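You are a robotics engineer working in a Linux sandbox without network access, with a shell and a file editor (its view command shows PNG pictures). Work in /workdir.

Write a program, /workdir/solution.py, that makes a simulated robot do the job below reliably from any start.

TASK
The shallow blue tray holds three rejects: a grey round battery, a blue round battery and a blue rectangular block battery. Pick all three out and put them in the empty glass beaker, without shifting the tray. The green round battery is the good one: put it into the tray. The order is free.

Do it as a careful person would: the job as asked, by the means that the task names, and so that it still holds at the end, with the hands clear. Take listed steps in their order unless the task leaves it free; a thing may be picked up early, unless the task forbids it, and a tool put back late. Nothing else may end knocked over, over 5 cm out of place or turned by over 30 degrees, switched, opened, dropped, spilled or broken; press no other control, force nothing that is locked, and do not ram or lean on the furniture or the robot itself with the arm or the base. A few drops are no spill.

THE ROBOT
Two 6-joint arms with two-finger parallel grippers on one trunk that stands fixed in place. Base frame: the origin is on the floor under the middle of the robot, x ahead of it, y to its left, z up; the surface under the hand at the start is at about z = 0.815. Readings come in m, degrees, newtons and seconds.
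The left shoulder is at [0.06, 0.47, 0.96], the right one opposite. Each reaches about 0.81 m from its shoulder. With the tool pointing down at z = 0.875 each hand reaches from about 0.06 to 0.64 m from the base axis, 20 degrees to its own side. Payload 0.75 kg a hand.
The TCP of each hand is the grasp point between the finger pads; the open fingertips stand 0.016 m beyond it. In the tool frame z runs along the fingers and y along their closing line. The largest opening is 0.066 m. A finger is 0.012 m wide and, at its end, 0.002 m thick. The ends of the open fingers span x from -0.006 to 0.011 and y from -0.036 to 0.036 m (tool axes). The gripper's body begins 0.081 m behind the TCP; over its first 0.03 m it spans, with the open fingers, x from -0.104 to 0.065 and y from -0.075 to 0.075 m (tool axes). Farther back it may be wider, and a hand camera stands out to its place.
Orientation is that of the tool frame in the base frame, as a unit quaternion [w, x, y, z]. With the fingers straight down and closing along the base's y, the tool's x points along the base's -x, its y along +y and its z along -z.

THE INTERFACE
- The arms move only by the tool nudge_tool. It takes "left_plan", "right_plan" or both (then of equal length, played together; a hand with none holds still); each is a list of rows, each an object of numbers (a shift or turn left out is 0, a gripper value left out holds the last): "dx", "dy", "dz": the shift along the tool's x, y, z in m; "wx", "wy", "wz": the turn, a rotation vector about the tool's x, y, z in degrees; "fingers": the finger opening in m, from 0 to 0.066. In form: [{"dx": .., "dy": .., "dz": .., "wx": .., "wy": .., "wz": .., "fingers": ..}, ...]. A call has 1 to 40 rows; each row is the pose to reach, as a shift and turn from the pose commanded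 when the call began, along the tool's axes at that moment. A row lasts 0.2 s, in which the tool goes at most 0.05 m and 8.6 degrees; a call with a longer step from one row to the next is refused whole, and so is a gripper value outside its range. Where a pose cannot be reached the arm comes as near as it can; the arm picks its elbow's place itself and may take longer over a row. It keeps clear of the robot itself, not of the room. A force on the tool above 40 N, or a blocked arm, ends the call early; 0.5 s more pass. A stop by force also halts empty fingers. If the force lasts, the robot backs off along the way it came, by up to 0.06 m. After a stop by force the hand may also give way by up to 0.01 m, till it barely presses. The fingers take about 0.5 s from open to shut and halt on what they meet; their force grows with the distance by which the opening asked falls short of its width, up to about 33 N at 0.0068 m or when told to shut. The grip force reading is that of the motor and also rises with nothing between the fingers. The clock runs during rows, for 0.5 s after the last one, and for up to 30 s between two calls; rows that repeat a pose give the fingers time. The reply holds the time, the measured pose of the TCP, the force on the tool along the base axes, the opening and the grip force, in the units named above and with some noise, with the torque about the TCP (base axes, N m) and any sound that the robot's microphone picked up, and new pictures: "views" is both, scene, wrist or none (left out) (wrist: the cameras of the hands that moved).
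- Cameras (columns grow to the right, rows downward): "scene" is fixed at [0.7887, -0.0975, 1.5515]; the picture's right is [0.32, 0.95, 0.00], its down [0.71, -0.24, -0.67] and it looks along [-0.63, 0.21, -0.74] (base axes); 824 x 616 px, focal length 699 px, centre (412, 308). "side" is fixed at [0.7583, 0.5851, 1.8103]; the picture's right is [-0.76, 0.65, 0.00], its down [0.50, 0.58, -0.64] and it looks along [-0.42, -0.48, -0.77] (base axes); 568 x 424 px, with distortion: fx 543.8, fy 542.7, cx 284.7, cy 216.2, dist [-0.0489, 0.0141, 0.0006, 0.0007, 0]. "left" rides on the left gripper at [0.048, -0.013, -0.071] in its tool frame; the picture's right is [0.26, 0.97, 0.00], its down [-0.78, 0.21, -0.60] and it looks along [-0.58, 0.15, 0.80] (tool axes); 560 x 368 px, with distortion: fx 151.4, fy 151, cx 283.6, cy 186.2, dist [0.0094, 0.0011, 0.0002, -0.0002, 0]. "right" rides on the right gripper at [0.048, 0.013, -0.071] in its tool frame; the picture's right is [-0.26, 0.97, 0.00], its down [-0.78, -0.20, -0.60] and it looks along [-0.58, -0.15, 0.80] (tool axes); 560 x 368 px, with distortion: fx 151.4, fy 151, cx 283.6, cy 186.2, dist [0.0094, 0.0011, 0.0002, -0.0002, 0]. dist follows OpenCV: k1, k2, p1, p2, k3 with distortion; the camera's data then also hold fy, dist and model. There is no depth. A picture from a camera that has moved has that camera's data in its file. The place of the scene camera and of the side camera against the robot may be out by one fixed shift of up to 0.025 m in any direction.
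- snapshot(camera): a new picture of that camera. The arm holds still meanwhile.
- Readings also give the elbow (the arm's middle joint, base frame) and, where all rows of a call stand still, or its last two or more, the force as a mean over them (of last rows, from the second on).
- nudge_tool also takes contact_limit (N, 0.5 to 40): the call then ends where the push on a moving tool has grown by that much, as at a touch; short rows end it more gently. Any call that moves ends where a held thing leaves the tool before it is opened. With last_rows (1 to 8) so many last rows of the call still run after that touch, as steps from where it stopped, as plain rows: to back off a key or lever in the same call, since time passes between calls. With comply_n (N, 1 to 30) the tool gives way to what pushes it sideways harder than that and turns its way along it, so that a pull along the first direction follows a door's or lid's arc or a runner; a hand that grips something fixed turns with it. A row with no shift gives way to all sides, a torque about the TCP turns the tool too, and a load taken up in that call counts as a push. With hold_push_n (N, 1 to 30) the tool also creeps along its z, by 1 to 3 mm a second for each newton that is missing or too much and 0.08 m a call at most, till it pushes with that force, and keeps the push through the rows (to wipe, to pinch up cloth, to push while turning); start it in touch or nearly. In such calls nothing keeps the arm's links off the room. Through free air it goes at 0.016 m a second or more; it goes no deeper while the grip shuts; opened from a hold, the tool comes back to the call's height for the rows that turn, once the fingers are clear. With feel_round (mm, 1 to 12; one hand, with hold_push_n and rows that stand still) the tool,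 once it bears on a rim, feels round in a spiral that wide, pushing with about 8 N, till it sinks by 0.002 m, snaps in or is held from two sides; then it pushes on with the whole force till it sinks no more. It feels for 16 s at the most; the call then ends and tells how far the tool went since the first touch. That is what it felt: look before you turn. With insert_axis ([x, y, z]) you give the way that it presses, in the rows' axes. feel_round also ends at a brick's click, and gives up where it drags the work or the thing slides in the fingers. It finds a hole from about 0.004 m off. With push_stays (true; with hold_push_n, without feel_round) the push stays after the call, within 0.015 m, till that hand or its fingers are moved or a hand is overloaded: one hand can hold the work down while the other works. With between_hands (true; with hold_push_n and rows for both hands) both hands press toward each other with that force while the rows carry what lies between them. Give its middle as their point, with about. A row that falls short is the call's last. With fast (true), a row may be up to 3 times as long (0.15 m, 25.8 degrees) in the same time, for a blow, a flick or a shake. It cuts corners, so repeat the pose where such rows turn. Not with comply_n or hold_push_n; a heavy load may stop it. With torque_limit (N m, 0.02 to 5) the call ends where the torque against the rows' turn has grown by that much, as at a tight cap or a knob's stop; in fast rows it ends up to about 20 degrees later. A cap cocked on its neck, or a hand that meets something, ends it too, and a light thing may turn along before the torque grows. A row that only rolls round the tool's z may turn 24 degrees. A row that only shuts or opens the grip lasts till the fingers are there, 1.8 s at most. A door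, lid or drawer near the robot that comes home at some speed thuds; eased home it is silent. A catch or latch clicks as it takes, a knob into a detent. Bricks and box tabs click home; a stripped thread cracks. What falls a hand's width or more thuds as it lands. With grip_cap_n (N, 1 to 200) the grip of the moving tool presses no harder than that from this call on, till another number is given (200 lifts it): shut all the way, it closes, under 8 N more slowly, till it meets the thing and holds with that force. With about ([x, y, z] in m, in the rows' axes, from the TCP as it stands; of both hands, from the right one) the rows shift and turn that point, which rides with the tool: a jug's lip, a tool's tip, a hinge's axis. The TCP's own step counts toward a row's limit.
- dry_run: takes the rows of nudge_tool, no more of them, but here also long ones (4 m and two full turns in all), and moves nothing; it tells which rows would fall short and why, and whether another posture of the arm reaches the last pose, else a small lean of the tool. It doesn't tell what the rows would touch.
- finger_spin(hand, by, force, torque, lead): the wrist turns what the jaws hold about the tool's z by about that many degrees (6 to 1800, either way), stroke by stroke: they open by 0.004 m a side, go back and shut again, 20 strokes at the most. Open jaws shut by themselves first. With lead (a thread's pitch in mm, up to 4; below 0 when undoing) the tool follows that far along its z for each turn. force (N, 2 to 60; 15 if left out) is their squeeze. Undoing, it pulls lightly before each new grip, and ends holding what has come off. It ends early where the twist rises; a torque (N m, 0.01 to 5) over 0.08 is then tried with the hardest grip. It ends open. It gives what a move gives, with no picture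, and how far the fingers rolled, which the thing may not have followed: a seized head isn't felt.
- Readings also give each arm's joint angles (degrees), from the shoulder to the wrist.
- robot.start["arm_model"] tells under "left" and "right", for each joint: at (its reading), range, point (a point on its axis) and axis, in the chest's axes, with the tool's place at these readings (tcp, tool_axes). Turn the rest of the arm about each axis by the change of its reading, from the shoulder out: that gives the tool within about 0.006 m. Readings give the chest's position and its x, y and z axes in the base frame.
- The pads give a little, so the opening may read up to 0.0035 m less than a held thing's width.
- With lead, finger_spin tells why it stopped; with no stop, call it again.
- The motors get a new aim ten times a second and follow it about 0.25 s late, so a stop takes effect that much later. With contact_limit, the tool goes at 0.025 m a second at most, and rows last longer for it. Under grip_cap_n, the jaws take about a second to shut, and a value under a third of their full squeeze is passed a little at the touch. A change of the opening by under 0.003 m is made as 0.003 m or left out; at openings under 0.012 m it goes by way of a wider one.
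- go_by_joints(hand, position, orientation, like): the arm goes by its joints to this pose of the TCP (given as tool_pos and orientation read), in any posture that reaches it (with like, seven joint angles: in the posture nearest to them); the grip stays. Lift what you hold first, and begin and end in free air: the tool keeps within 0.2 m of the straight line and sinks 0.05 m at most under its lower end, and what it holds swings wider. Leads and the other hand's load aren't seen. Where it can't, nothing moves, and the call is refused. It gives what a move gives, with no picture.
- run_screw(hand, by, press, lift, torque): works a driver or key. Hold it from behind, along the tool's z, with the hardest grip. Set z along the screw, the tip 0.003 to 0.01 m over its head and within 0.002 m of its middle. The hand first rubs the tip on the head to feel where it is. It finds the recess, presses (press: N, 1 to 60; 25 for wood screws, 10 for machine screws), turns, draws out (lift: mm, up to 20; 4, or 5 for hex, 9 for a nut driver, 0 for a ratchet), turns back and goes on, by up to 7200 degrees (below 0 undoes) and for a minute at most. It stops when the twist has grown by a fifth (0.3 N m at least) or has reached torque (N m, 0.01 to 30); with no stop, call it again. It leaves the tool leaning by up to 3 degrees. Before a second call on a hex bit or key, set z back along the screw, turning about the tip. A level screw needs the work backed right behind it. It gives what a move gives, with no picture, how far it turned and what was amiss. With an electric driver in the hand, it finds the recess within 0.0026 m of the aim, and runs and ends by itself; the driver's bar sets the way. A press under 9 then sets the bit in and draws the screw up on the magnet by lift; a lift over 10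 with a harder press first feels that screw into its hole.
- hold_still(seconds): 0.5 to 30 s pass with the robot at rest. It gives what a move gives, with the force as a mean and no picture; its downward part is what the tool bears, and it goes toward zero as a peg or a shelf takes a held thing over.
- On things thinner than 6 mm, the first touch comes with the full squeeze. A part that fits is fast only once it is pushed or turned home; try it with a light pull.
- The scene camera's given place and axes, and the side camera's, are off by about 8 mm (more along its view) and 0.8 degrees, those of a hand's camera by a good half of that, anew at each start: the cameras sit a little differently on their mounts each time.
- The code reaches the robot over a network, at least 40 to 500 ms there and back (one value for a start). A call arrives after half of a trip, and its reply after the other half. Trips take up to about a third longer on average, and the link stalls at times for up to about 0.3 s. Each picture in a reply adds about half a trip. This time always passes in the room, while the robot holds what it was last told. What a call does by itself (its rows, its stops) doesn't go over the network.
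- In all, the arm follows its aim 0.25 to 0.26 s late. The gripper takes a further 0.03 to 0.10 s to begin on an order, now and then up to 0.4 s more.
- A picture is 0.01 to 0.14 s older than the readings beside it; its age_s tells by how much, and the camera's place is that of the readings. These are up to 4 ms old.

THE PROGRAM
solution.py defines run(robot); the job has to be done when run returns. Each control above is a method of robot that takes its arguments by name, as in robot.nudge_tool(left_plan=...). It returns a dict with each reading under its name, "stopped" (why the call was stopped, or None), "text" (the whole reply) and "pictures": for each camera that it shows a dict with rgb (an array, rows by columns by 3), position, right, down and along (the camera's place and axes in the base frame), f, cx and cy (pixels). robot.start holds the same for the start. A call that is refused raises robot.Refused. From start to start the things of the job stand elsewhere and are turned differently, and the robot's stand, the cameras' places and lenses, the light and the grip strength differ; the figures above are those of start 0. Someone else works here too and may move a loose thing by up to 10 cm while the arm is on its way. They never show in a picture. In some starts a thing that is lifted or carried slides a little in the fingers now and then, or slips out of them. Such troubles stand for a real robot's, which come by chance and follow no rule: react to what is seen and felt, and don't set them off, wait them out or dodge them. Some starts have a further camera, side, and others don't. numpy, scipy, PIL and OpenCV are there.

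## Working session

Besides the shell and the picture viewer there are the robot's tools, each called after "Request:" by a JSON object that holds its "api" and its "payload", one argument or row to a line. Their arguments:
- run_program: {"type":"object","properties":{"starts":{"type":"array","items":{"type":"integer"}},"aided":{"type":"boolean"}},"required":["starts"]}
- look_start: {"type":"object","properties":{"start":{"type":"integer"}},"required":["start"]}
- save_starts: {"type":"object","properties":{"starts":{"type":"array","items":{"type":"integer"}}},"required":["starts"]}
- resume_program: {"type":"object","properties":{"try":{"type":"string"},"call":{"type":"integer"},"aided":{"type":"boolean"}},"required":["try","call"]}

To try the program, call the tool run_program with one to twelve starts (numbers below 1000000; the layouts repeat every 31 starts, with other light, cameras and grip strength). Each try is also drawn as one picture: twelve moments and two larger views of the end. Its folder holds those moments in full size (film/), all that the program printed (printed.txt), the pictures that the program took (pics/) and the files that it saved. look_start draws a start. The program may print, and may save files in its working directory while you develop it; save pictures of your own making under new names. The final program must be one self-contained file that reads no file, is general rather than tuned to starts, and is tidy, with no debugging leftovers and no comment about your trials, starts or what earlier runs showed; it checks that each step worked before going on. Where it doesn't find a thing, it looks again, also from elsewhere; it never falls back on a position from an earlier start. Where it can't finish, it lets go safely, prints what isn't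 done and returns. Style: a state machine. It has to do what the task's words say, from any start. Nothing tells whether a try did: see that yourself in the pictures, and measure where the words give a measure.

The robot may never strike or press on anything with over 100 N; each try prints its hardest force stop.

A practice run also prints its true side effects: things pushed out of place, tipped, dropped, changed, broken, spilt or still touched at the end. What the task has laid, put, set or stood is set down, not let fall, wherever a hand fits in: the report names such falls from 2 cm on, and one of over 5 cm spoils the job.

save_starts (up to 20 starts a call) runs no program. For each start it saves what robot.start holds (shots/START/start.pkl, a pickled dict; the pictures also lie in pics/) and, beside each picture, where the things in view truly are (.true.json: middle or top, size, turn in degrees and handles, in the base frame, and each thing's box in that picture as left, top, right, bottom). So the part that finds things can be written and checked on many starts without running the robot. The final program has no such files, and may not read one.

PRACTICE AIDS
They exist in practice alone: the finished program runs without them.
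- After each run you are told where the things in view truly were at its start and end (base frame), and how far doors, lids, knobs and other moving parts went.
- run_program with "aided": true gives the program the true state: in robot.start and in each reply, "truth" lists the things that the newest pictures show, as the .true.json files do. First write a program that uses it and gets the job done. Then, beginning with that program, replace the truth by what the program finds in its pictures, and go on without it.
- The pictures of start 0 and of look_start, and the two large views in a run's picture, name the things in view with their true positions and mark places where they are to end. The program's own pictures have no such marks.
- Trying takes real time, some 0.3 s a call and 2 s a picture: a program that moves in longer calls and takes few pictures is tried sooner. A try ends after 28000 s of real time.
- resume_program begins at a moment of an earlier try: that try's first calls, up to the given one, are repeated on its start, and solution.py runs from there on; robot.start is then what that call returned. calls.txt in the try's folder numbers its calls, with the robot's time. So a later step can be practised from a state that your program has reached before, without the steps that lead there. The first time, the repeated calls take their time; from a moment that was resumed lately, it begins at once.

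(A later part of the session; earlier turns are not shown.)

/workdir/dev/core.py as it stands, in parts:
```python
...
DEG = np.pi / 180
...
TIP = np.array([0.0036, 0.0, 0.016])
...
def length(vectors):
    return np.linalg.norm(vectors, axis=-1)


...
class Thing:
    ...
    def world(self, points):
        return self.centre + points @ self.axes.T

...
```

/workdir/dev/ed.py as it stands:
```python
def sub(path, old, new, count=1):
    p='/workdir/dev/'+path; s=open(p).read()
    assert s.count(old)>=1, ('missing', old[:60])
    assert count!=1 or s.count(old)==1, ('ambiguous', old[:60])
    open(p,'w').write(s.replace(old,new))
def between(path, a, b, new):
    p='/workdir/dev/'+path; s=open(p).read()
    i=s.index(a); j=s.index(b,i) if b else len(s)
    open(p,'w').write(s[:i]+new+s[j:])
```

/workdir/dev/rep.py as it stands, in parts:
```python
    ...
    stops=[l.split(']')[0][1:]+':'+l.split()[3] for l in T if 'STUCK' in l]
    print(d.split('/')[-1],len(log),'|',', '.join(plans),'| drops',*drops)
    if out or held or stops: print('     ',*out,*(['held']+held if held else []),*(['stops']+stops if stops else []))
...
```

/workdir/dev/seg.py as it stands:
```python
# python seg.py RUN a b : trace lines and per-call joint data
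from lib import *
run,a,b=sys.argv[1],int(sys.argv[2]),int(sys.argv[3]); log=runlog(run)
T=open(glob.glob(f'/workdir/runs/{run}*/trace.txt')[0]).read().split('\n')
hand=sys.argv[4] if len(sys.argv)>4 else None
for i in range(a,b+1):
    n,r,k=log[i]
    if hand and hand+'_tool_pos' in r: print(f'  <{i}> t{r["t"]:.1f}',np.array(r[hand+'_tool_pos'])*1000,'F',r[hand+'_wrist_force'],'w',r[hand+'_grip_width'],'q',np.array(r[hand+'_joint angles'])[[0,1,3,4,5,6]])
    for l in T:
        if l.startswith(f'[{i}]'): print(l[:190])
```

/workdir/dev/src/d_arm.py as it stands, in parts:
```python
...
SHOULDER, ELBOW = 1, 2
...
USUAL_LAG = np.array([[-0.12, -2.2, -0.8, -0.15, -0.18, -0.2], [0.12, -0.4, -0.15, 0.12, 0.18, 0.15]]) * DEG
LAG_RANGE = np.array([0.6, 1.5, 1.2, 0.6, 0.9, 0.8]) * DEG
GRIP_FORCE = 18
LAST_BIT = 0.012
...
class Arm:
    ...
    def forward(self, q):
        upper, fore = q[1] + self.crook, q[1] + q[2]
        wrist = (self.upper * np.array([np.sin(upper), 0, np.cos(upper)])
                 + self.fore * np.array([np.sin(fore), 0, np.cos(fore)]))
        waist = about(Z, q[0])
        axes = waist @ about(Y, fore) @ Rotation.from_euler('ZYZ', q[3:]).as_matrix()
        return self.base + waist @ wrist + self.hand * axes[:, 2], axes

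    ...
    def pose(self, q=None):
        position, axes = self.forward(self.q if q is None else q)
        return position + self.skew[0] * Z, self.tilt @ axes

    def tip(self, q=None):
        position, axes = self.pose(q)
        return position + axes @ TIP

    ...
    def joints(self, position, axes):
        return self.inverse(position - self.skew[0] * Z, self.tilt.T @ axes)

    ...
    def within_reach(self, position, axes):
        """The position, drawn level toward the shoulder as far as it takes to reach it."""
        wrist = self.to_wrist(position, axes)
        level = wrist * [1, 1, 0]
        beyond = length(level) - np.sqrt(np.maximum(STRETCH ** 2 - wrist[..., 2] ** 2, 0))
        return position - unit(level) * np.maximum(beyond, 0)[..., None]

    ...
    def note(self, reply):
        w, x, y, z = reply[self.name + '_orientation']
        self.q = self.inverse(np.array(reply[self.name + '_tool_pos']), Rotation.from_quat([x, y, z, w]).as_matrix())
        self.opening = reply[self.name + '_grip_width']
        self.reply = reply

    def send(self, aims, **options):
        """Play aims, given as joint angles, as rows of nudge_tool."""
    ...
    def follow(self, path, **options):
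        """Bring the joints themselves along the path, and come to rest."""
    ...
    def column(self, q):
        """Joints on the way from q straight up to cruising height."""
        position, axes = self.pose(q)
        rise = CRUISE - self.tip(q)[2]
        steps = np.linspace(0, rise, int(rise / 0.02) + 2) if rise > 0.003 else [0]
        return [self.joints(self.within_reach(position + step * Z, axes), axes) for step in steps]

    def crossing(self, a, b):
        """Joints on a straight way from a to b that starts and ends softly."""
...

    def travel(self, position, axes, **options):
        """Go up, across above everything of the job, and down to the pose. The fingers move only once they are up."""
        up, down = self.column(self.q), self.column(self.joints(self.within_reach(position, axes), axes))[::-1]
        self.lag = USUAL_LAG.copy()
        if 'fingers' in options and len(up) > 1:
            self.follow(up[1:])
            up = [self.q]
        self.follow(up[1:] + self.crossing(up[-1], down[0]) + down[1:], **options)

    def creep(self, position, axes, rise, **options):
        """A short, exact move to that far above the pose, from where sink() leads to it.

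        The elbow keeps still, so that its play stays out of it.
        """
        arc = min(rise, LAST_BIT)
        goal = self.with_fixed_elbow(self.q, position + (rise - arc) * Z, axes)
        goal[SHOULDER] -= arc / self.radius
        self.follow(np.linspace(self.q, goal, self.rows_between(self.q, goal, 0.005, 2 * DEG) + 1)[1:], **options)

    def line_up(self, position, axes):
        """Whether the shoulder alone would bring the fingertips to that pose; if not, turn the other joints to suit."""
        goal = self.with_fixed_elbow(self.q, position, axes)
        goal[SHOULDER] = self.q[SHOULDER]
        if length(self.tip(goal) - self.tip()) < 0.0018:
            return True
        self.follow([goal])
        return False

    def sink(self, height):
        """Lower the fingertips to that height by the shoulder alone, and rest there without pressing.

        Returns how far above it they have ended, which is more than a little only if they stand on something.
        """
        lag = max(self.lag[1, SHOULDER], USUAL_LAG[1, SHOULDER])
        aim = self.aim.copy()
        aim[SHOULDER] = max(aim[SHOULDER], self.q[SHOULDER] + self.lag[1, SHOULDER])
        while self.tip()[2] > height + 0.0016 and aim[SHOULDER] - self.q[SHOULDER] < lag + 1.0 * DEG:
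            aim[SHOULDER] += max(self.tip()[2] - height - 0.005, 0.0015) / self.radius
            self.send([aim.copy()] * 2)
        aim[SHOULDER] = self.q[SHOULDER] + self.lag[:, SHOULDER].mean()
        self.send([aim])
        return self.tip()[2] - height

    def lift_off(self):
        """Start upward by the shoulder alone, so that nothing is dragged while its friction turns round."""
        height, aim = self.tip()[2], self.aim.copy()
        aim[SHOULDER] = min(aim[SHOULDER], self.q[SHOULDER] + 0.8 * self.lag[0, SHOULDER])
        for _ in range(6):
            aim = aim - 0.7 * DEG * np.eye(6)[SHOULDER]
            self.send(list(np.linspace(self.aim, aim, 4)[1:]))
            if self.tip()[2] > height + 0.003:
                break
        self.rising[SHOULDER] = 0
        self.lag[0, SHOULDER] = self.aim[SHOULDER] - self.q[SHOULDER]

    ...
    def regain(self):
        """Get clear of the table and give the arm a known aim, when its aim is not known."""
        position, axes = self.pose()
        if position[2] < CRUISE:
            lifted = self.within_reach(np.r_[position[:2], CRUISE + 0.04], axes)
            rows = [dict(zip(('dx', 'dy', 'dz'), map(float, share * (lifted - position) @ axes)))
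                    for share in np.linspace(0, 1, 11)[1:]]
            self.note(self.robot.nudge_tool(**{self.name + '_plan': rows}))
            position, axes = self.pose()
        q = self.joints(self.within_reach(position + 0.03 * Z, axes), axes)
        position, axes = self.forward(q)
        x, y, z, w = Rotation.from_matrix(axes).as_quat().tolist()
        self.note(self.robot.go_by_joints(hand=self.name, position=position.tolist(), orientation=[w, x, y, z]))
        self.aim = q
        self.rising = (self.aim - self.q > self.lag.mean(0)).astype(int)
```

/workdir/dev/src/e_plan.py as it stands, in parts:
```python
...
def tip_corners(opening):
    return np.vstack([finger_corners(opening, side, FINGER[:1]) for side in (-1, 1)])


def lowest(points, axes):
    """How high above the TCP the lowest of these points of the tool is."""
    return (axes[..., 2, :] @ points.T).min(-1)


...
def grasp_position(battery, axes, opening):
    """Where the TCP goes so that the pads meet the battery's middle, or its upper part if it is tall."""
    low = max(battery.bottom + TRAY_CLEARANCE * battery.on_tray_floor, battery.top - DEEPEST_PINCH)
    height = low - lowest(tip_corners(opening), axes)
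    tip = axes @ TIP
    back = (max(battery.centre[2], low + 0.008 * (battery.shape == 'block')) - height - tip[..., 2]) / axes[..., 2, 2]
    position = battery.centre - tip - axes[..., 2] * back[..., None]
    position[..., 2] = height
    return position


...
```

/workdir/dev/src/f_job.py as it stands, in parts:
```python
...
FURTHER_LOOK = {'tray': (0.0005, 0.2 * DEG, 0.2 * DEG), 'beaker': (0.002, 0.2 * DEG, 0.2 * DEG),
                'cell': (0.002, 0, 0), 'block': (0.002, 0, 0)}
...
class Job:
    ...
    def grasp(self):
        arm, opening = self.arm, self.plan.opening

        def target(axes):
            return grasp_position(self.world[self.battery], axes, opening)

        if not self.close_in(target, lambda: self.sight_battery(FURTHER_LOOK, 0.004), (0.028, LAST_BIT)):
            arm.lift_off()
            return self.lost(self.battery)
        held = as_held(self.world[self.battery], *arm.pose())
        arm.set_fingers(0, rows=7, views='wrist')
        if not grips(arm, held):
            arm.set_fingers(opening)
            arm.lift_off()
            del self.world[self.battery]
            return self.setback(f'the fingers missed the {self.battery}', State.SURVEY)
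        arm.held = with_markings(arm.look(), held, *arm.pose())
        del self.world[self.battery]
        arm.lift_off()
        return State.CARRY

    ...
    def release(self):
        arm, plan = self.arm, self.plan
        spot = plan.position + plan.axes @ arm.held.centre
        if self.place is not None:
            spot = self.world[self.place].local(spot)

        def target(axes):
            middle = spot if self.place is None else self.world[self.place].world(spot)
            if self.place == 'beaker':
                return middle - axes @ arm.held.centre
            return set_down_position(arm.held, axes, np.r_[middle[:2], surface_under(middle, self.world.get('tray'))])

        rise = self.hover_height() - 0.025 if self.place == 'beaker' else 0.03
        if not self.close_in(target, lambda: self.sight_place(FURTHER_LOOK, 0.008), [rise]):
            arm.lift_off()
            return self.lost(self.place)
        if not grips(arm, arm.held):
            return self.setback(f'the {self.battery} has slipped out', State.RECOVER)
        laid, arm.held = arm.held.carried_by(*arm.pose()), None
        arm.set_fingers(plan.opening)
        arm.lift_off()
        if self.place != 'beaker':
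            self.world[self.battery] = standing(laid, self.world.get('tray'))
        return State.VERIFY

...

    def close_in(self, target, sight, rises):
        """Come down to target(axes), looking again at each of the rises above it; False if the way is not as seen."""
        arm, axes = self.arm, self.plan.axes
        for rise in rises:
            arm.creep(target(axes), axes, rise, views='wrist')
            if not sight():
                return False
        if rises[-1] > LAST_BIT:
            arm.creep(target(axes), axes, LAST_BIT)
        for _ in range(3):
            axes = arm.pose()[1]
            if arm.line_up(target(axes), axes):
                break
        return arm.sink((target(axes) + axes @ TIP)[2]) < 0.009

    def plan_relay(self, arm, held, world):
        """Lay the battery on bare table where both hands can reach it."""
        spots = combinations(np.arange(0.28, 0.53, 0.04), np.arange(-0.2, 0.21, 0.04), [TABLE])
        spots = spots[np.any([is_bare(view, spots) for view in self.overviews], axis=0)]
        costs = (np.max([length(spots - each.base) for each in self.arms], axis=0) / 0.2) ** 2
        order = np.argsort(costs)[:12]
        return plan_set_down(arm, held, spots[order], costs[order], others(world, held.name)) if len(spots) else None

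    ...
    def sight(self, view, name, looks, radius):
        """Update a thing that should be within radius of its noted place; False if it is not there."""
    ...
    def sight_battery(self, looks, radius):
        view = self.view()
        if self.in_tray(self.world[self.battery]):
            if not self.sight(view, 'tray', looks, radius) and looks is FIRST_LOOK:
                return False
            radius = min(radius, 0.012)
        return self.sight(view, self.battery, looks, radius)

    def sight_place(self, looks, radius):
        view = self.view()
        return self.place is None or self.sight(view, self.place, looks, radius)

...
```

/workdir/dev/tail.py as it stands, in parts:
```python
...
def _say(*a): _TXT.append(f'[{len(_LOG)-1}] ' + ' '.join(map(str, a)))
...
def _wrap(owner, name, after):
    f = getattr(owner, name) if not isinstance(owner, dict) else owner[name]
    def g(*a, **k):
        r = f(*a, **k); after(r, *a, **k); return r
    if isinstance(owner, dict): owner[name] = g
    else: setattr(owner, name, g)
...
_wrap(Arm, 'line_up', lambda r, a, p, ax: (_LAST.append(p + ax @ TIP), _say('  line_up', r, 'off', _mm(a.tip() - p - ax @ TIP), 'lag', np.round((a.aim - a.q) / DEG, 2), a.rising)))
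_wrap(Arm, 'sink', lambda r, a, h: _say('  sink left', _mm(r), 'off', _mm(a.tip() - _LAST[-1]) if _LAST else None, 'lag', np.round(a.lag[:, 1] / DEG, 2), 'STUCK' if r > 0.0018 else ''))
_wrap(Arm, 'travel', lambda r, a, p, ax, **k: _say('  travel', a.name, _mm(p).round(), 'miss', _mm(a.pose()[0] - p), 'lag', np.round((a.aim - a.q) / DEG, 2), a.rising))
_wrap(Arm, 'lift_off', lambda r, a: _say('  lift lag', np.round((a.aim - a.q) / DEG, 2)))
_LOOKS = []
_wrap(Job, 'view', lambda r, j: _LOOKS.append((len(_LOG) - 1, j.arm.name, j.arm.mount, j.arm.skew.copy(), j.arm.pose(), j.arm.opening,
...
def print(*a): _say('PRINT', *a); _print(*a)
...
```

```bash
cd /workdir/dev; cat > /tmp/e3.py <<'EOF'
import sys; sys.path.insert(0,'/workdir/dev')
from ed import *
between('src/d_arm.py','    def sink(self','    def lift_off(self','''    def sink(self, height):
        """Lower the fingertips to that height by the shoulder alone, in steps that make up for its sticking.

        Returns how far above it they have ended, which is more than a little only if they stand on something.
        """
        down = np.eye(6)[SHOULDER] / self.radius
        aim = self.aim.copy()
        aim[SHOULDER] = max(aim[SHOULDER], self.q[SHOULDER] + self.lag[1, SHOULDER])
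        left, owed = self.tip()[2] - height, 0
        while left > 0.0016:
            if owed > 0.013:
                self.send([aim - owed * down] * 2)
                break
            step = max(left - owed - 0.005, 0.0015)
            aim = aim + step * down
            self.send([aim] * 2)
            sunk = left - (self.tip()[2] - height)
            left, owed = left - sunk, max(owed + step - sunk, 0)
        return left

''')
sub('src/d_arm.py','if length(self.tip(goal) - self.tip()) < 0.0018:','if length(self.tip(goal) - self.tip()) < 0.0022:')
sub('src/d_arm.py','LAG_RANGE = np.array([0.6, 1.5, 1.2, 0.6, 0.9, 0.8]) * DEG','LAG_RANGE = np.array([0.6, 2.5, 1.2, 0.6, 0.9, 0.8]) * DEG')
between('src/d_arm.py','    def travel(self','    def creep(self','''    def travel(self, position, axes, **options):
        """Go up, across above everything of the job, and down to the pose. The fingers move only once they are up."""
        up = self.column(self.q)
        if len(up) > 1:
            self.follow(up[1:])
        if self.tip(self.aim - USUAL_LAG[self.rising, range(6)])[2] > self.tip()[2] + 0.008:
            self.restate(self.aim)
        self.lag = USUAL_LAG.copy()
        down = self.column(self.joints(self.within_reach(position, axes), axes))[::-1]
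        self.follow(self.crossing(self.q, down[0]) + down[1:], **options)

    def restate(self, aim):
        """Give the aim outright. Rows only count from the last aim, which the robot changes when it gives way."""
        position, axes = self.forward(aim)
        x, y, z, w = Rotation.from_matrix(axes).as_quat().tolist()
        self.note(self.robot.go_by_joints(hand=self.name, position=position.tolist(), orientation=[w, x, y, z],
                                          like=self.reply[self.name + '_joint angles']))
        self.aim = aim
        self.rising = (self.aim - self.q > USUAL_LAG.mean(0)).astype(int)

''')
between('src/d_arm.py','''        q = self.joints(self.within_reach(position + 0.03 * Z, axes), axes)''',None,'''        self.restate(self.joints(self.within_reach(position + 0.03 * Z, axes), axes))


''')
between('src/f_job.py','    def close_in(self','    def plan_relay(self','''    def close_in(self, target, sight, rises, in_tray):
        """Come down to target(axes), looking again at each of the rises above it; False if the way is not as seen.

        In the tray the hand must not end too low, or its fingers would drag the tray along.
        """
        arm, axes = self.arm, self.plan.axes
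        for rise in rises:
            arm.creep(target(axes), axes, rise, views='wrist')
            if not sight():
                return False
        for attempt in range(3):
            if attempt:
                arm.lift_off()
            if attempt or rises[-1] > LAST_BIT:
                arm.creep(target(axes), axes, LAST_BIT)
            for _ in range(2):
                axes = arm.pose()[1]
                if arm.line_up(target(axes), axes):
                    break
            left = arm.sink((target(axes) + axes @ TIP)[2])
            if left > -0.0012 or not in_tray:
                break
        return left < 0.009

''')
sub('src/f_job.py','''        if not self.close_in(target, lambda: self.sight_battery(FURTHER_LOOK, 0.004), (0.028, LAST_BIT)):''','''        in_tray = self.world[self.battery].on_tray_floor
        if not self.close_in(target, lambda: self.sight_battery(FURTHER_LOOK, 0.004), (0.028, LAST_BIT), in_tray):''')
sub('src/f_job.py','''self.sight_place(FURTHER_LOOK, 0.008), [rise]):''','''self.sight_place(FURTHER_LOOK, 0.008), [rise], self.place == 'tray'):''')
sub('src/e_plan.py','''    height = low - lowest(tip_corners(opening), axes)''','''    height = low - lowest(tip_corners(opening - 0.007), axes)''')
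sub('tail.py',"_LOOKS = []","_wrap(Arm, 'restate', lambda r, a, aim: _say('  restate', a.name, np.round((a.aim - a.q) / DEG, 2)))\n_LOOKS = []")
sub('tail.py',"'STUCK' if r > 0.0018","'STUCK' if r > 0.0016")
sub('rep.py',"    print(d.split('/')[-1],len(log)","    stops+=['restate@'+l.split(']')[0][1:] for l in T[8:] if '  restate' in l]+['low@'+l.split(']')[0][1:]+':'+l.split()[3] for l in T if 'sink left' in l and float(l.split()[3])<-1.2]\n    print(d.split('/')[-1],len(log)")
EOF
python /tmp/e3.py; python build.py tail.py; python -c "import core"; sed -n '/def regain/,/^# ---/p' src/d_arm.py
```

```text
    def regain(self):
        """Get clear of the table and give the arm a known aim, when its aim is not known."""
        position, axes = self.pose()
        if position[2] < CRUISE:
            lifted = self.within_reach(np.r_[position[:2], CRUISE + 0.04], axes)
            rows = [dict(zip(('dx', 'dy', 'dz'), map(float, share * (lifted - position) @ axes)))
                    for share in np.linspace(0, 1, 11)[1:]]
            self.note(self.robot.nudge_tool(**{self.name + '_plan': rows}))
            position, axes = self.pose()
        self.restate(self.joints(self.within_reach(position + 0.03 * Z, axes), axes))
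```

Request:
{"api": "run_program", "payload": {
  "starts": [13,14,15,17,26,30],
  "aided": true
}}

```text
start 13: the program ran to its end; ended at 331 s after 142 calls; force stops 0; side effects: none; picture: runs/016_start13/film.png
truly, at the start (base frame, m): block battery middle [0.499, 0.037, 0.843], turned 0.0 degrees; lab beaker middle [0.38, -0.028, 0.862], turned 166.0 degrees; rechargeable battery middle [0.49, -0.034, 0.826], turned 0.0 degrees; rechargeable battery middle [0.49, -0.002, 0.826], turned 0.0 degrees; rechargeable battery middle [0.34, -0.185, 0.822], turned -163.0 degrees; battery tray top [0.49, 0.0, 0.818], turned -90.0 degrees; cross screwdriver middle [0.55, -0.23, 0.83], turned -84.0 degrees; battery tray middle [0.49, 0.0, 0.824], turned -90.0 degrees; tester spring contact middle [0.571, 0.107, 0.841], slid to -0.0 (shut 0.0, open 0.004); battery tester middle [0.62, 0.1, 0.829], turned -98.0 degrees; test key middle [0.642, 0.097, 0.844], slid to -0.0 (shut 0.0, open 0.002); failed print middle [0.66, -0.13, 0.823], turned -90.0 degrees
truly, at the end (base frame, m): block battery middle [0.389, -0.018, 0.843], turned -33.0 degrees; lab beaker middle [0.376, -0.015, 0.862], turned 163.0 degrees; rechargeable battery middle [0.367, -0.005, 0.839], turned -140.0 degrees; rechargeable battery middle [0.37, -0.01, 0.826], turned 63.0 degrees; rechargeable battery middle [0.478, -0.004, 0.826], turned 122.0 degrees; battery tray top [0.489, 0.002, 0.818], turned -90.0 degrees; spray bottle trigger middle [0.64, -0.523, 1.04], turned to -0.0 degrees (shut 0.0, open 20.0); spray bottle middle [0.627, -0.489, 0.95], turned 110.0 degrees; plywood offcut middle [0.57, 0.36, 0.818], turned -40.0 degrees; cross screwdriver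 middle [0.55, -0.23, 0.83], turned -84.0 degrees
truly, parts that move: tester spring contact slides from 0 (shut) to 4 (open) mm: -0 at the start, -0 to -0 on the way, -0 at the end; test key slides from 0 (shut) to 2 (open) mm: -0 at the start, -0 to -0 on the way, -0 at the end; kitchen scale tare button slides from 0 (shut) to 2 (open) mm: -0 at the start, -0 to -0 on the way, -0 at the end; spray bottle trigger turns from 0 (shut) to 20 (open) degrees: -0 at the start, -0 to -0 on the way, -0 at the end; right spring contact slides from 0 (shut) to 4 (open) mm: -0 at the start, -0 to -0 on the way, -0 at the end; left spring contact slides from 0 (shut) to 4 (open) mm: -0 at the start, -0 to -0 on the way, -0 at the end
Done: the three rejects are in the beaker and the green battery is in the tray.

start 14: the program ran to its end; ended at 331 s after 131 calls; force stops 0; side effects: none; picture: runs/016_start14/film.png
truly, at the start (base frame, m): block battery middle [0.499, -0.013, 0.843], turned 0.0 degrees; lab beaker middle [0.293, 0.032, 0.862], turned -98.0 degrees; rechargeable battery middle [0.49, -0.084, 0.826], turned 0.0 degrees; rechargeable battery middle [0.49, -0.052, 0.826], turned 0.0 degrees; rechargeable battery middle [0.482, -0.239, 0.822], turned 156.0 degrees; battery tray top [0.49, -0.05, 0.818], turned -90.0 degrees; battery tray middle [0.49, -0.05, 0.824], turned -90.0 degrees; cross screwdriver middle [0.55, -0.28, 0.83], turned -84.0 degrees; tester spring contact middle [0.571, 0.057, 0.841], slid to -0.0 (shut 0.0, open 0.004); battery tester middle [0.62, 0.05, 0.829], turned -98.0 degrees; test key middle [0.642, 0.047, 0.844], slid to -0.0 (shut 0.0, open 0.002)
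truly, at the end (base frame, m): block battery middle [0.283, 0.023, 0.843], turned -58.0 degrees; lab beaker middle [0.293, 0.031, 0.862], turned -97.0 degrees; rechargeable battery middle [0.289, 0.032, 0.874], turned 47.0 degrees; rechargeable battery middle [0.31, 0.043, 0.844], turned -44.0 degrees; rechargeable battery middle [0.485, -0.061, 0.826], turned -134.0 degrees; battery tray top [0.49, -0.05, 0.818], turned -90.0 degrees; kitchen scale tare button middle [0.564, 0.365, 0.834], slid to -0.0 (shut 0.0, open 0.002); spray bottle trigger middle [0.64, -0.573, 1.04], turned to -0.0 degrees (shut 0.0, open 20.0); cross screwdriver middle [0.55, -0.28, 0.83], turned -84.0 degrees; spray bottle middle [0.627, -0.539, 0.95], turned 110.0 degrees; plywood offcut middle [0.57, 0.31, 0.818], turned -40.0 degrees
truly, parts that move: tester spring contact slides from 0 (shut) to 4 (open) mm: -0 at the start, -0 to -0 on the way, -0 at the end; test key slides from 0 (shut) to 2 (open) mm: -0 at the start, -0 to -0 on the way, -0 at the end; kitchen scale tare button slides from 0 (shut) to 2 (open) mm: -0 at the start, -0 to -0 on the way, -0 at the end; spray bottle trigger turns from 0 (shut) to 20 (open) degrees: -0 at the start, -0 to -0 on the way, -0 at the end; right spring contact slides from 0 (shut) to 4 (open) mm: -0 at the start, -0 to -0 on the way, -0 at the end; left spring contact slides from 0 (shut) to 4 (open) mm: -0 at the start, -0 to -0 on the way, -0 at the end
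Done: the three rejects are in the beaker and the green battery is in the tray.

start 15: the program ran to its end; ended at 234 s after 109 calls; force stops 0; side effects: none; picture: runs/016_start15/film.png
truly, at the start (base frame, m): block battery middle [0.449, -0.013, 0.843], turned 0.0 degrees; lab beaker middle [0.257, -0.046, 0.862], turned -105.0 degrees; rechargeable battery middle [0.44, -0.084, 0.826], turned 0.0 degrees; rechargeable battery middle [0.44, -0.052, 0.826], turned 0.0 degrees; rechargeable battery middle [0.281, -0.303, 0.822], turned -22.0 degrees; battery tray top [0.44, -0.05, 0.818], turned -90.0 degrees; battery tray middle [0.44, -0.05, 0.824], turned -90.0 degrees; tester spring contact middle [0.521, 0.057, 0.841], slid to -0.0 (shut 0.0, open 0.004); cross screwdriver middle [0.5, -0.28, 0.83], turned -84.0 degrees; battery tester middle [0.57, 0.05, 0.829], turned -98.0 degrees; test key middle [0.592, 0.047, 0.844], slid to -0.0 (shut 0.0, open 0.002); right spring contact middle [0.611, 0.182, 0.841], slid to -0.0 (shut 0.0, open 0.004); spray bottle middle [0.577, -0.539, 0.95], turned 110.0 degrees; plywood offcut middle [0.52, 0.31, 0.818], turned -40.0 degrees; left spring contact middle [0.611, 0.218, 0.841], slid to -0.0 (shut 0.0, open 0.004); printed gear middle [0.62, -0.25, 0.826], turned -90.0 degrees
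truly, at the end (base frame, m): block battery middle [0.25, -0.054, 0.828], turned -2.0 degrees; lab beaker middle [0.257, -0.055, 0.862], turned -105.0 degrees; rechargeable battery middle [0.27, -0.048, 0.839], turned -62.0 degrees; rechargeable battery middle [0.253, -0.064, 0.843], turned -6.0 degrees; rechargeable battery middle [0.445, -0.053, 0.826], turned 47.0 degrees; battery tray top [0.44, -0.05, 0.818], turned -90.0 degrees; kitchen scale tare button middle [0.514, 0.365, 0.834], slid to -0.0 (shut 0.0, open 0.002); spray bottle trigger middle [0.59, -0.573, 1.04], turned to -0.0 degrees (shut 0.0, open 20.0); spray bottle middle [0.577, -0.539, 0.95], turned 110.0 degrees; plywood offcut middle [0.52, 0.31, 0.818], turned -40.0 degrees; cross screwdriver middle [0.5, -0.28, 0.83], turned -84.0 degrees; kitchen scale middle [0.6, 0.42, 0.824], turned -90.0 degrees
truly, parts that move: tester spring contact slides from 0 (shut) to 4 (open) mm: -0 at the start, -0 to -0 on the way, -0 at the end; test key slides from 0 (shut) to 2 (open) mm: -0 at the start, -0 to -0 on the way, -0 at the end; right spring contact slides from 0 (shut) to 4 (open) mm: -0 at the start, -0 to -0 on the way, -0 at the end; left spring contact slides from 0 (shut) to 4 (open) mm: -0 at the start, -0 to -0 on the way, -0 at the end; kitchen scale tare button slides from 0 (shut) to 2 (open) mm: -0 at the start, -0 to -0 on the way, -0 at the end; spray bottle trigger turns from 0 (shut) to 20 (open) degrees: -0 at the start, -0 to -0 on the way, -0 at the end
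Done: the three rejects are in the beaker and the green battery is in the tray.

start 17: the program ran to its end; ended at 290 s after 115 calls; force stops 0; side effects: none; picture: runs/016_start17/film.png
truly, at the start (base frame, m): block battery middle [0.499, 0.037, 0.843], turned 0.0 degrees; lab beaker middle [0.354, 0.023, 0.862], turned -127.0 degrees; rechargeable battery middle [0.49, -0.034, 0.826], turned 0.0 degrees; rechargeable battery middle [0.49, -0.002, 0.826], turned 0.0 degrees; rechargeable battery middle [0.347, -0.248, 0.822], turned -56.0 degrees; battery tray top [0.49, 0.0, 0.818], turned -90.0 degrees; cross screwdriver middle [0.55, -0.23, 0.83], turned -84.0 degrees; battery tray middle [0.49, 0.0, 0.824], turned -90.0 degrees; tester spring contact middle [0.571, 0.107, 0.841], slid to -0.0 (shut 0.0, open 0.004); battery tester middle [0.62, 0.1, 0.829], turned -98.0 degrees; failed print middle [0.66, -0.13, 0.823], turned -90.0 degrees; test key middle [0.642, 0.097, 0.844], slid to -0.0 (shut 0.0, open 0.002)
truly, at the end (base frame, m): block battery middle [0.36, 0.039, 0.843], turned -43.0 degrees; lab beaker middle [0.349, 0.027, 0.862], turned -126.0 degrees; rechargeable battery middle [0.349, 0.033, 0.875], turned 37.0 degrees; rechargeable battery middle [0.337, 0.02, 0.844], turned 2.0 degrees; rechargeable battery middle [0.489, -0.011, 0.826], turned -123.0 degrees; battery tray top [0.49, 0.0, 0.818], turned -90.0 degrees; spray bottle trigger middle [0.64, -0.523, 1.04], turned to -0.0 degrees (shut 0.0, open 20.0); kitchen scale tare button middle [0.564, 0.415, 0.834], slid to -0.0 (shut 0.0, open 0.002); spray bottle middle [0.627, -0.489, 0.95], turned 110.0 degrees; plywood offcut middle [0.57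, 0.36, 0.818], turned -40.0 degrees; cross screwdriver middle [0.55, -0.23, 0.83], turned -84.0 degrees
truly, parts that move: tester spring contact slides from 0 (shut) to 4 (open) mm: -0 at the start, -0 to -0 on the way, -0 at the end; test key slides from 0 (shut) to 2 (open) mm: -0 at the start, -0 to -0 on the way, -0 at the end; kitchen scale tare button slides from 0 (shut) to 2 (open) mm: -0 at the start, -0 to -0 on the way, -0 at the end; spray bottle trigger turns from 0 (shut) to 20 (open) degrees: -0 at the start, -0 to -0 on the way, -0 at the end; right spring contact slides from 0 (shut) to 4 (open) mm: -0 at the start, -0 to -0 on the way, -0 at the end; left spring contact slides from 0 (shut) to 4 (open) mm: -0 at the start, -0 to -0 on the way, -0 at the end
Done: the three rejects are in the beaker and the green battery is in the tray.

start 26: the program ran to its end; ended at 280 s after 117 calls; force stops 0; side effects: none; picture: runs/016_start26/film.png
truly, at the start (base frame, m): block battery middle [0.549, -0.013, 0.843], turned 0.0 degrees; lab beaker middle [0.427, -0.101, 0.862], turned 27.0 degrees; rechargeable battery middle [0.54, -0.084, 0.826], turned 0.0 degrees; rechargeable battery middle [0.54, -0.052, 0.826], turned 0.0 degrees; rechargeable battery middle [0.375, -0.322, 0.822], turned 138.0 degrees; battery tray top [0.54, -0.05, 0.818], turned -90.0 degrees; cross screwdriver middle [0.6, -0.28, 0.83], turned -84.0 degrees; battery tray middle [0.54, -0.05, 0.824], turned -90.0 degrees; tester spring contact middle [0.621, 0.057, 0.841], slid to -0.0 (shut 0.0, open 0.004)
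truly, at the end (base frame, m): block battery middle [0.415, -0.109, 0.843], turned 28.0 degrees; lab beaker middle [0.427, -0.101, 0.862], turned 24.0 degrees; rechargeable battery middle [0.541, -0.069, 0.826], turned -135.0 degrees; battery tray top [0.54, -0.05, 0.818], turned -90.0 degrees; kitchen scale tare button middle [0.614, 0.365, 0.834], slid to -0.0 (shut 0.0, open 0.002); spray bottle trigger middle [0.69, -0.573, 1.04], turned to -0.0 degrees (shut 0.0, open 20.0); cross screwdriver middle [0.6, -0.28, 0.83], turned -84.0 degrees; plywood offcut middle [0.62, 0.31, 0.818], turned -40.0 degrees
truly, parts that move: tester spring contact slides from 0 (shut) to 4 (open) mm: -0 at the start, -0 to -0 on the way, -0 at the end; kitchen scale tare button slides from 0 (shut) to 2 (open) mm: -0 at the start, -0 to -0 on the way, -0 at the end; spray bottle trigger turns from 0 (shut) to 20 (open) degrees: -0 at the start, -0 to -0 on the way, -0 at the end; test key slides from 0 (shut) to 2 (open) mm: -0 at the start, -0 to -0 on the way, -0 at the end; right spring contact slides from 0 (shut) to 4 (open) mm: -0 at the start, -0 to -0 on the way, -0 at the end; left spring contact slides from 0 (shut) to 4 (open) mm: -0 at the start, -0 to -0 on the way, -0 at the end; charger switch turns from -12 (shut) to 12 (open) degrees: -12 at the start, -12 to -12 on the way, -12 at the end
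Done: the three rejects are in the beaker and the green battery is in the tray.

start 30: the program ran to its end; ended at 368 s after 176 calls; force stops 0; side effects: none; picture: runs/016_start30/film.png
truly, at the start (base frame, m): block battery middle [0.549, 0.137, 0.843], turned 0.0 degrees; lab beaker middle [0.34, 0.173, 0.862], turned -27.0 degrees; rechargeable battery middle [0.54, 0.066, 0.826], turned 0.0 degrees; rechargeable battery middle [0.54, 0.098, 0.826], turned 0.0 degrees; rechargeable battery middle [0.423, -0.203, 0.822], turned -80.0 degrees; battery tray top [0.54, 0.1, 0.818], turned -90.0 degrees; battery tray middle [0.54, 0.1, 0.824], turned -90.0 degrees; tester spring contact middle [0.621, 0.207, 0.841], slid to -0.0 (shut 0.0, open 0.004); cross screwdriver middle [0.6, -0.13, 0.83], turned -84.0 degrees
truly, at the end (base frame, m): block battery middle [0.334, 0.18, 0.843], turned -13.0 degrees; lab beaker middle [0.339, 0.181, 0.862], turned -27.0 degrees; rechargeable battery middle [0.344, 0.192, 0.868], turned -20.0 degrees; rechargeable battery middle [0.342, 0.174, 0.874], turned -24.0 degrees; rechargeable battery middle [0.529, 0.072, 0.826], turned 44.0 degrees; battery tray top [0.54, 0.1, 0.818], turned -90.0 degrees; music kit middle [0.409, -0.684, 0.827], turned -90.0 degrees; spray bottle trigger middle [0.69, -0.423, 1.04], turned to -0.0 degrees (shut 0.0, open 20.0); kitchen scale tare button middle [0.614, 0.515, 0.834], slid to -0.0 (shut 0.0, open 0.002); plywood offcut middle [0.62, 0.46, 0.818], turned -40.0 degrees; spray bottle middle [0.677, -0.389, 0.95], turned 110.0 degrees
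truly, parts that move: tester spring contact slides from 0 (shut) to 4 (open) mm: -0 at the start, -0 to -0 on the way, -0 at the end; spray bottle trigger turns from 0 (shut) to 20 (open) degrees: -0 at the start, -0 to -0 on the way, -0 at the end; test key slides from 0 (shut) to 2 (open) mm: -0 at the start, -0 to -0 on the way, -0 at the end; right spring contact slides from 0 (shut) to 4 (open) mm: -0 at the start, -0 to -0 on the way, -0 at the end; left spring contact slides from 0 (shut) to 4 (open) mm: -0 at the start, -0 to -0 on the way, -0 at the end; charger switch turns from -12 (shut) to 12 (open) degrees: -12 at the start, -12 to -12 on the way, -12 at the end; kitchen scale tare button slides from 0 (shut) to 2 (open) mm: -0 at the start, -0 to -0 on the way, -0 at the end
Setback: carry was cut short: stopped in row 9 (right hand): the held thing left the tool; the commanded pose is now the measured one
Setback: carry was cut short: stopped in row 5 (right hand): the held thing left the tool; the commanded pose is now the measured one
Done: the three rejects are in the beaker and the green battery is in the tray.
```

```bash
cd /workdir/dev; python rep.py 016
```

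```text
016_start13 143 | l:block 3.3/18/0, r:blue 8.1/16/15, r:grey 5.4/8/-5, r:green 2.6/30/0 | drops 1.1/10 0.7/0 0.9/10 2.5/18
      tray@51[0. 1. 0.] tray@77[ 0. -1.  0.] tray@131[0. 1. 0.] tray@135[-2.  0.  0.] tray@136[1. 1. 0.] tray@137[1. 0. 0.] tray@138[-1.  0.  0.] beaker@37[-7.  1.  0.] beaker@95[ 5. 10.  0.] held 29:[4. 0. 2.]0 89:[ 3.  0. -0.]16 91:[ 1.  0. -2.]32 93:[ 7.  0. -7.]0 125:[0. 0. 0.]16 stops low@75:-1.7
016_start14 132 | r:block 2.9/30/0, r:blue 2.4/12/0, r:grey 2.0/6/0, r:green 1.1/12/0 | drops 0.5/10 1.3/0 1.2/0 0.0/11
      stops 113:2.0
016_start15 110 | r:block 2.0/18/0, r:blue 2.1/6/0, r:grey 2.0/0/0, r:green 1.0/6/0 | drops 0.5/10 1.2/0 1.2/0 0.0/3
      beaker@33[ 0. -9.  0.]
016_start17 116 | l:block 2.5/18/0, r:blue 4.7/16/10, r:grey 2.7/13/5, r:green 1.9/18/0 | drops 0.5/10 1.2/10 1.3/10 0.3/18
      beaker@31[-1.  7.  0.] beaker@52[-4. -3.  0.] held 50:[-12.   0.   2.]0 103:[0. 0. 0.]16 stops restate@49
016_start26 118 | r:block 7.4/30/5, r:blue 10.3/16/-15, r:grey 6.8/12/-10, r:green 3.9/18/0 | drops 0.6/10 1.2/0 1.6/0 2.5/19
      held 26:[-3.  0. -1.]-8 stops restate@25 restate@114 low@54:-1.8
016_start30 177 | l:block 1.9/12/0, l:blue 2.4/12/0, l:grey 2.7/24/0, r:green 8.9/30/0, r:green 8.6/30/0, r:green 8.4/30/0 | drops 0.7/10 1.1/0 1.2/0 6.3/37
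      beaker@33[-1.  9.  0.] held 26:[-2.  0.  6.]0 stops 102:3.2 156:1.8 restate@107 restate@131 restate@172
       [106] Setback: carry was cut short: stopped in row 9 (right hand): the held thing left the tool; the commanded pose is now the measured one
       [129] Setback: carry was cut short: stopped in row 5 (right hand): the held thing left the tool; the commanded pose is now the measured one
```

```bash
cd /workdir/dev; python seg.py 016_start30 92 135 right | grep -v "refine\|accept\|creep\|line_up" | cut -c1-170
```

```text
  <92> t185.3 [ 418.8 -188.8  832.1] F [-1.1, -0.7, 5.4] w 0.027 q [ 25.9  28.3 101.   38.   51.3 -99.9]
  <93> t186.3 [ 418.8 -189.5  830.4] F [-6.1, -3.9, 3.0] w 0.027 q [ 25.9  28.4 101.   37.9  51.2 -99.3]
  <94> t187.4 [ 418.8 -189.5  830.2] F [-0.4, -0.7, 6.4] w 0.027 q [ 25.9  28.4 101.   37.9  51.2 -99.3]
  <95> t188.5 [ 418.9 -189.4  830.2] F [-0.8, -2.3, 7.6] w 0.0267 q [ 25.9  28.4 101.   37.9  51.2 -99.3]
  <96> t189.6 [ 418.9 -189.4  830.1] F [0.2, -2.3, 8.3] w 0.0267 q [ 25.9  28.5 101.   37.9  51.2 -99.3]
  <97> t190.7 [ 419.  -189.4  830.1] F [0.0, -2.7, 11.5] w 0.0267 q [ 25.9  28.5 101.   37.9  51.2 -99.4]
  <98> t191.8 [ 418.9 -189.4  830.2] F [-6.3, -4.8, 10.2] w 0.0267 q [ 25.9  28.5 101.   38.   51.2 -99.3]
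  <99> t193.1 [ 419.  -189.4  830.2] F [-4.7, -4.0, 12.9] w 0.0267 q [ 25.9  28.5 101.   38.   51.2 -99.3]
  <100> t194.2 [ 419.  -189.4  830.2] F [-4.8, -4.3, 14.2] w 0.0267 q [ 25.9  28.5 101.   38.   51.2 -99.3]
  <101> t195.2 [ 419.2 -189.4  830.1] F [-8.6, -6.8, 16.5] w 0.0265 q [ 25.8  28.5 101.   38.2  51.3 -99.6]
  <102> t196.3 [ 419.1 -189.5  830.1] F [5.5, 1.3, 5.1] w 0.0265 q [ 25.8  28.5 101.   38.2  51.3 -99.7]
[102]   sink left 3.2 off [1.8 1.3 3.2] lag [-2.2  -0.29] STUCK
  <103> t199.2 [ 419.4 -189.1  830.4] F [-0.5, -1.3, 3.2] w 0.013 q [ 25.8  28.5 101.   38.2  51.2 -99.8]
  <104> t200.6 [ 419.4 -189.1  832.1] F [12.2, 4.3, -6.4] w 0.013 q [ 25.8  28.3 101.   38.1  51.3 -99.5]
  <105> t201.9 [ 419.4 -188.4  835.8] F [3.9, 1.2, -8.2] w 0.013 q [ 26.   27.7 101.   37.8  51.4 -99.1]
[105]   lift lag [ 0.02 -2.46 -0.32  0.28 -0.11 -0.4 ]
[105] == GRASP -> CARRY right green battery t 202 w 0.013  [('battery', [0.54, 0.1, 0.824]), ('lab bea', [0.339, 0.181, 0.862])]
  <106> t204.7 [ 419.7 -188.8  991.3] F [-1.5, 0.2, -0.1] w 0.0003 q [ 26.   14.9  88.5  30.   72.6 -83.3]
[106] PRINT Setback: carry was cut short: stopped in row 9 (right hand): the held thing left the tool; the commanded pose is now the measured one
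  <107> t205.7 [ 418.3 -189.7 1007.8] F [-10.1, -3.9, -6.6] w 0.0003 q [ 26.   14.9  85.   29.2  77.1 -80.7]
[107]   restate right [-0.03 -1.11 -0.85  0.13  0.19  0.14]
[107] == RECOVER -> SURVEY right green battery t 206 w 0.0003  
  <108> t211.8 [ 278.6 -423.2 1084.1] F [9.9, 3.4, 5.4] w 0.0003 q [ 12.  -26.3 110.9   0.1  94.1  11.9]
[108]   travel right [ 280. -423. 1085.] miss [-1.4 -0.2  5.6] lag [-0.08 -1.16  0.14 -0.23  0.15  0.3 ] [0 0 1 0 1 1]
  <111> t217.3 [ 278.  -423.8 1083.5] F [8.6, 2.2, 2.2] w 0.0003 q [ 12.  -26.4 111.1   0.1  94.2  11.9]
[111]   travel left [ 523.  152. 1001.] miss [ 0.2 -0.2 -1.6] lag [-0.1  -0.51 -0.9  -0.16  0.33 -0.14] [0 1 0 0 1 0]
  <112> t222.2 [ 277.5 -424.1 1083.4] F [6.8, 2.0, 2.0] w 0.0003 q [ 11.9 -26.5 111.1   0.1  94.2  11.9]
[112]   travel left [ 391.  169. 1034.] miss [ 1.  -1.7 -2.3] lag [-0.2  -2.95  0.55  0.21 -0.2   0.24] [0 0 1 0 1 1]
  <113> t226.6 [ 277.1 -424.  1083.2] F [6.1, 1.2, 0.4] w 0.0003 q [ 11.9 -26.5 111.2   0.   94.2  11.9]
[113]   travel left [ 280.  423. 1085.] miss [-1.3 -0.2  5.4] lag [ 0.19 -1.41  0.28  0.18 -0.05 -0.01] [1 0 1 1 1 1]
  <114> t230.7 [ 470.3 -206.   987.7] F [-22.9, -14.2, -7.3] w 0.0656 q [ 31.6  35.1  52.4   2.8 102.   17.1]
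[114]   travel right [ 471. -204.  993.] miss [-0.8 -1.9  1.2] lag [ 0.2   0.19 -1.59  0.24  0.5  -0.18] [1 1 0 1 1 0]
[114] == SURVEY -> CHOOSE right green battery t 231 w 0.0656  
[114] == CHOOSE -> APPROACH right green battery t 231 w 0.0656 cost 8.6 lean 30 roll 0 
  <115> t232.6 [ 470.4 -205.   996.3] F [-21.7, -15.0, -8.2] w 0.0656 q [ 31.7  35.4  50.2   2.9 103.9  17.1]
  <116> t239.3 [ 427.8 -228.5  897.9] F [3.9, 0.4, 6.2] w 0.0273 q [ 20.5  18.3 102.9  35.4  57.2 -97.4]
[116]   travel right [ 426. -228.  893.] miss [ 1.9 -0.8  2.4] lag [ 0.05 -0.15 -0.04  0.13 -0.08 -0.24] [0 1 1 1 0 0]
[116] == APPROACH -> APPROACH right green battery t 239 w 0.0273  
  <117> t241.6 [ 427.1 -229.5  994.1] F [-1.1, -0.3, -10.2] w 0.0273 q [ 20.4  11.1  93.5  31.   71.2 -87.6]
  <118> t244.2 [ 418.8 -213.3  895.4] F [3.3, -0.5, 6.5] w 0.0273 q [ 23.   18.2 103.5  35.6  55.8 -96.8]
[118]   travel right [ 417. -213.  893.] miss [ 2.  -0.6  2.8] lag [ 0.19 -0.08  0.01  0.38 -0.07  0.01] [1 1 1 1 0 0]
[118] == APPROACH -> GRASP right green battery t 244 w 0.0273  
  <119> t247.1 [ 418.9 -209.8  857.6] F [-2.0, -2.0, 4.5] w 0.0273 q [ 23.3  23.3 103.7  37.4  53.  -99.8]
  <120> t249.0 [ 420.3 -206.9  842.4] F [-0.6, -1.5, 5.1] w 0.0273 q [  23.6   25.4  103.8   38.5   51.1 -101.2]
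  <121> t250.4 [ 421.  -204.3  841.9] F [3.1, -1.6, 4.3] w 0.0273 q [  23.9   25.5  103.8   38.8   50.4 -102.1]
  <122> t251.5 [ 418.1 -205.2  833. ] F [-4.2, -2.5, 4.6] w 0.0273 q [  24.    26.6  103.8   38.6   50.5 -102.3]
  <123> t252.6 [ 418.3 -204.7  832.7] F [0.1, -1.3, 5.2] w 0.0273 q [  24.1   26.6  103.8   38.6   50.3 -102.3]
  <124> t253.7 [ 418.5 -204.4  832.2] F [2.3, 0.1, 5.9] w 0.0273 q [  24.1   26.7  103.8   38.7   50.1 -102.4]
  <125> t254.7 [ 417.  -204.6  830.2] F [-6.9, -2.7, 4.5] w 0.0273 q [  24.1   27.   103.8   38.7   50.4 -102.2]
[125]   sink left 1.5 off [0.1 1.  1.5] lag [-2.2  -0.27] 
  <126> t257.4 [ 417.4 -204.4  830.2] F [-7.7, -3.5, 4.7] w 0.013 q [  24.1   27.   103.7   38.8   50.5 -101.9]
  <127> t258.8 [ 417.9 -204.4  832.2] F [14.6, 6.0, -5.8] w 0.013 q [  24.1   26.8  103.7   38.8   50.4 -102.2]
  <128> t260.1 [ 419.2 -203.9  837.2] F [9.0, 3.9, -8.5] w 0.013 q [  24.1   26.1  103.8   38.7   50.4 -102.2]
[128]   lift lag [ 0.11 -2.25 -0.18  0.19  0.04  0.15]
[128] == GRASP -> CARRY right green battery t 260 w 0.013  [('battery', [0.54, 0.1, 0.824]), ('lab bea', [0.339, 0.181, 0.862])]
  <129> t262.2 [ 419.8 -203.5  922.2] F [-2.0, -0.2, -0.5] w 0.0 q [ 24.1  17.6  98.5  33.2  61.7 -92.9]
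[129] PRINT Setback: carry was cut short: stopped in row 5 (right hand): the held thing left the tool; the commanded pose is now the measured one
  <130> t264.9 [ 418.8 -202.9 1000.3] F [-0.6, -0.4, -8.8] w 0.0 q [ 24.1  13.6  88.7  30.3  75.1 -84.2]
  <131> t265.8 [ 417.6 -203.9 1018.2] F [-11.6, -3.7, -6.2] w 0.0 q [ 24.1  13.6  85.1  29.5  79.5 -81.6]
[131]   restate right [ 0.01 -0.93 -0.91  0.09  0.25  0.19]
[131] == RECOVER -> SURVEY right green battery t 266 w 0.0  
  <132> t271.9 [ 278.5 -423.2 1086.1] F [11.5, 3.7, 5.3] w 0.0 q [ 12.  -26.4 110.5   0.1  94.4  11.9]
[132]   travel right [ 280. -423. 1085.] miss [-1.5 -0.2  5.6] lag [-0.1  -1.08  0.07 -0.2   0.25  0.28] [0 0 1 0 1 1]
  <135> t277.4 [ 277.6 -423.6 1085.5] F [6.8, 2.8, 2.8] w 0.0 q [ 12.  -26.5 110.7   0.1  94.5  11.9]
[135]   travel left [ 523.  152. 1001.] miss [-1.  -2.2 -4.8] lag [-0.01 -0.91 -0.77  0.26  0.18 -0.19] [0 1 0 0 1 0]
```

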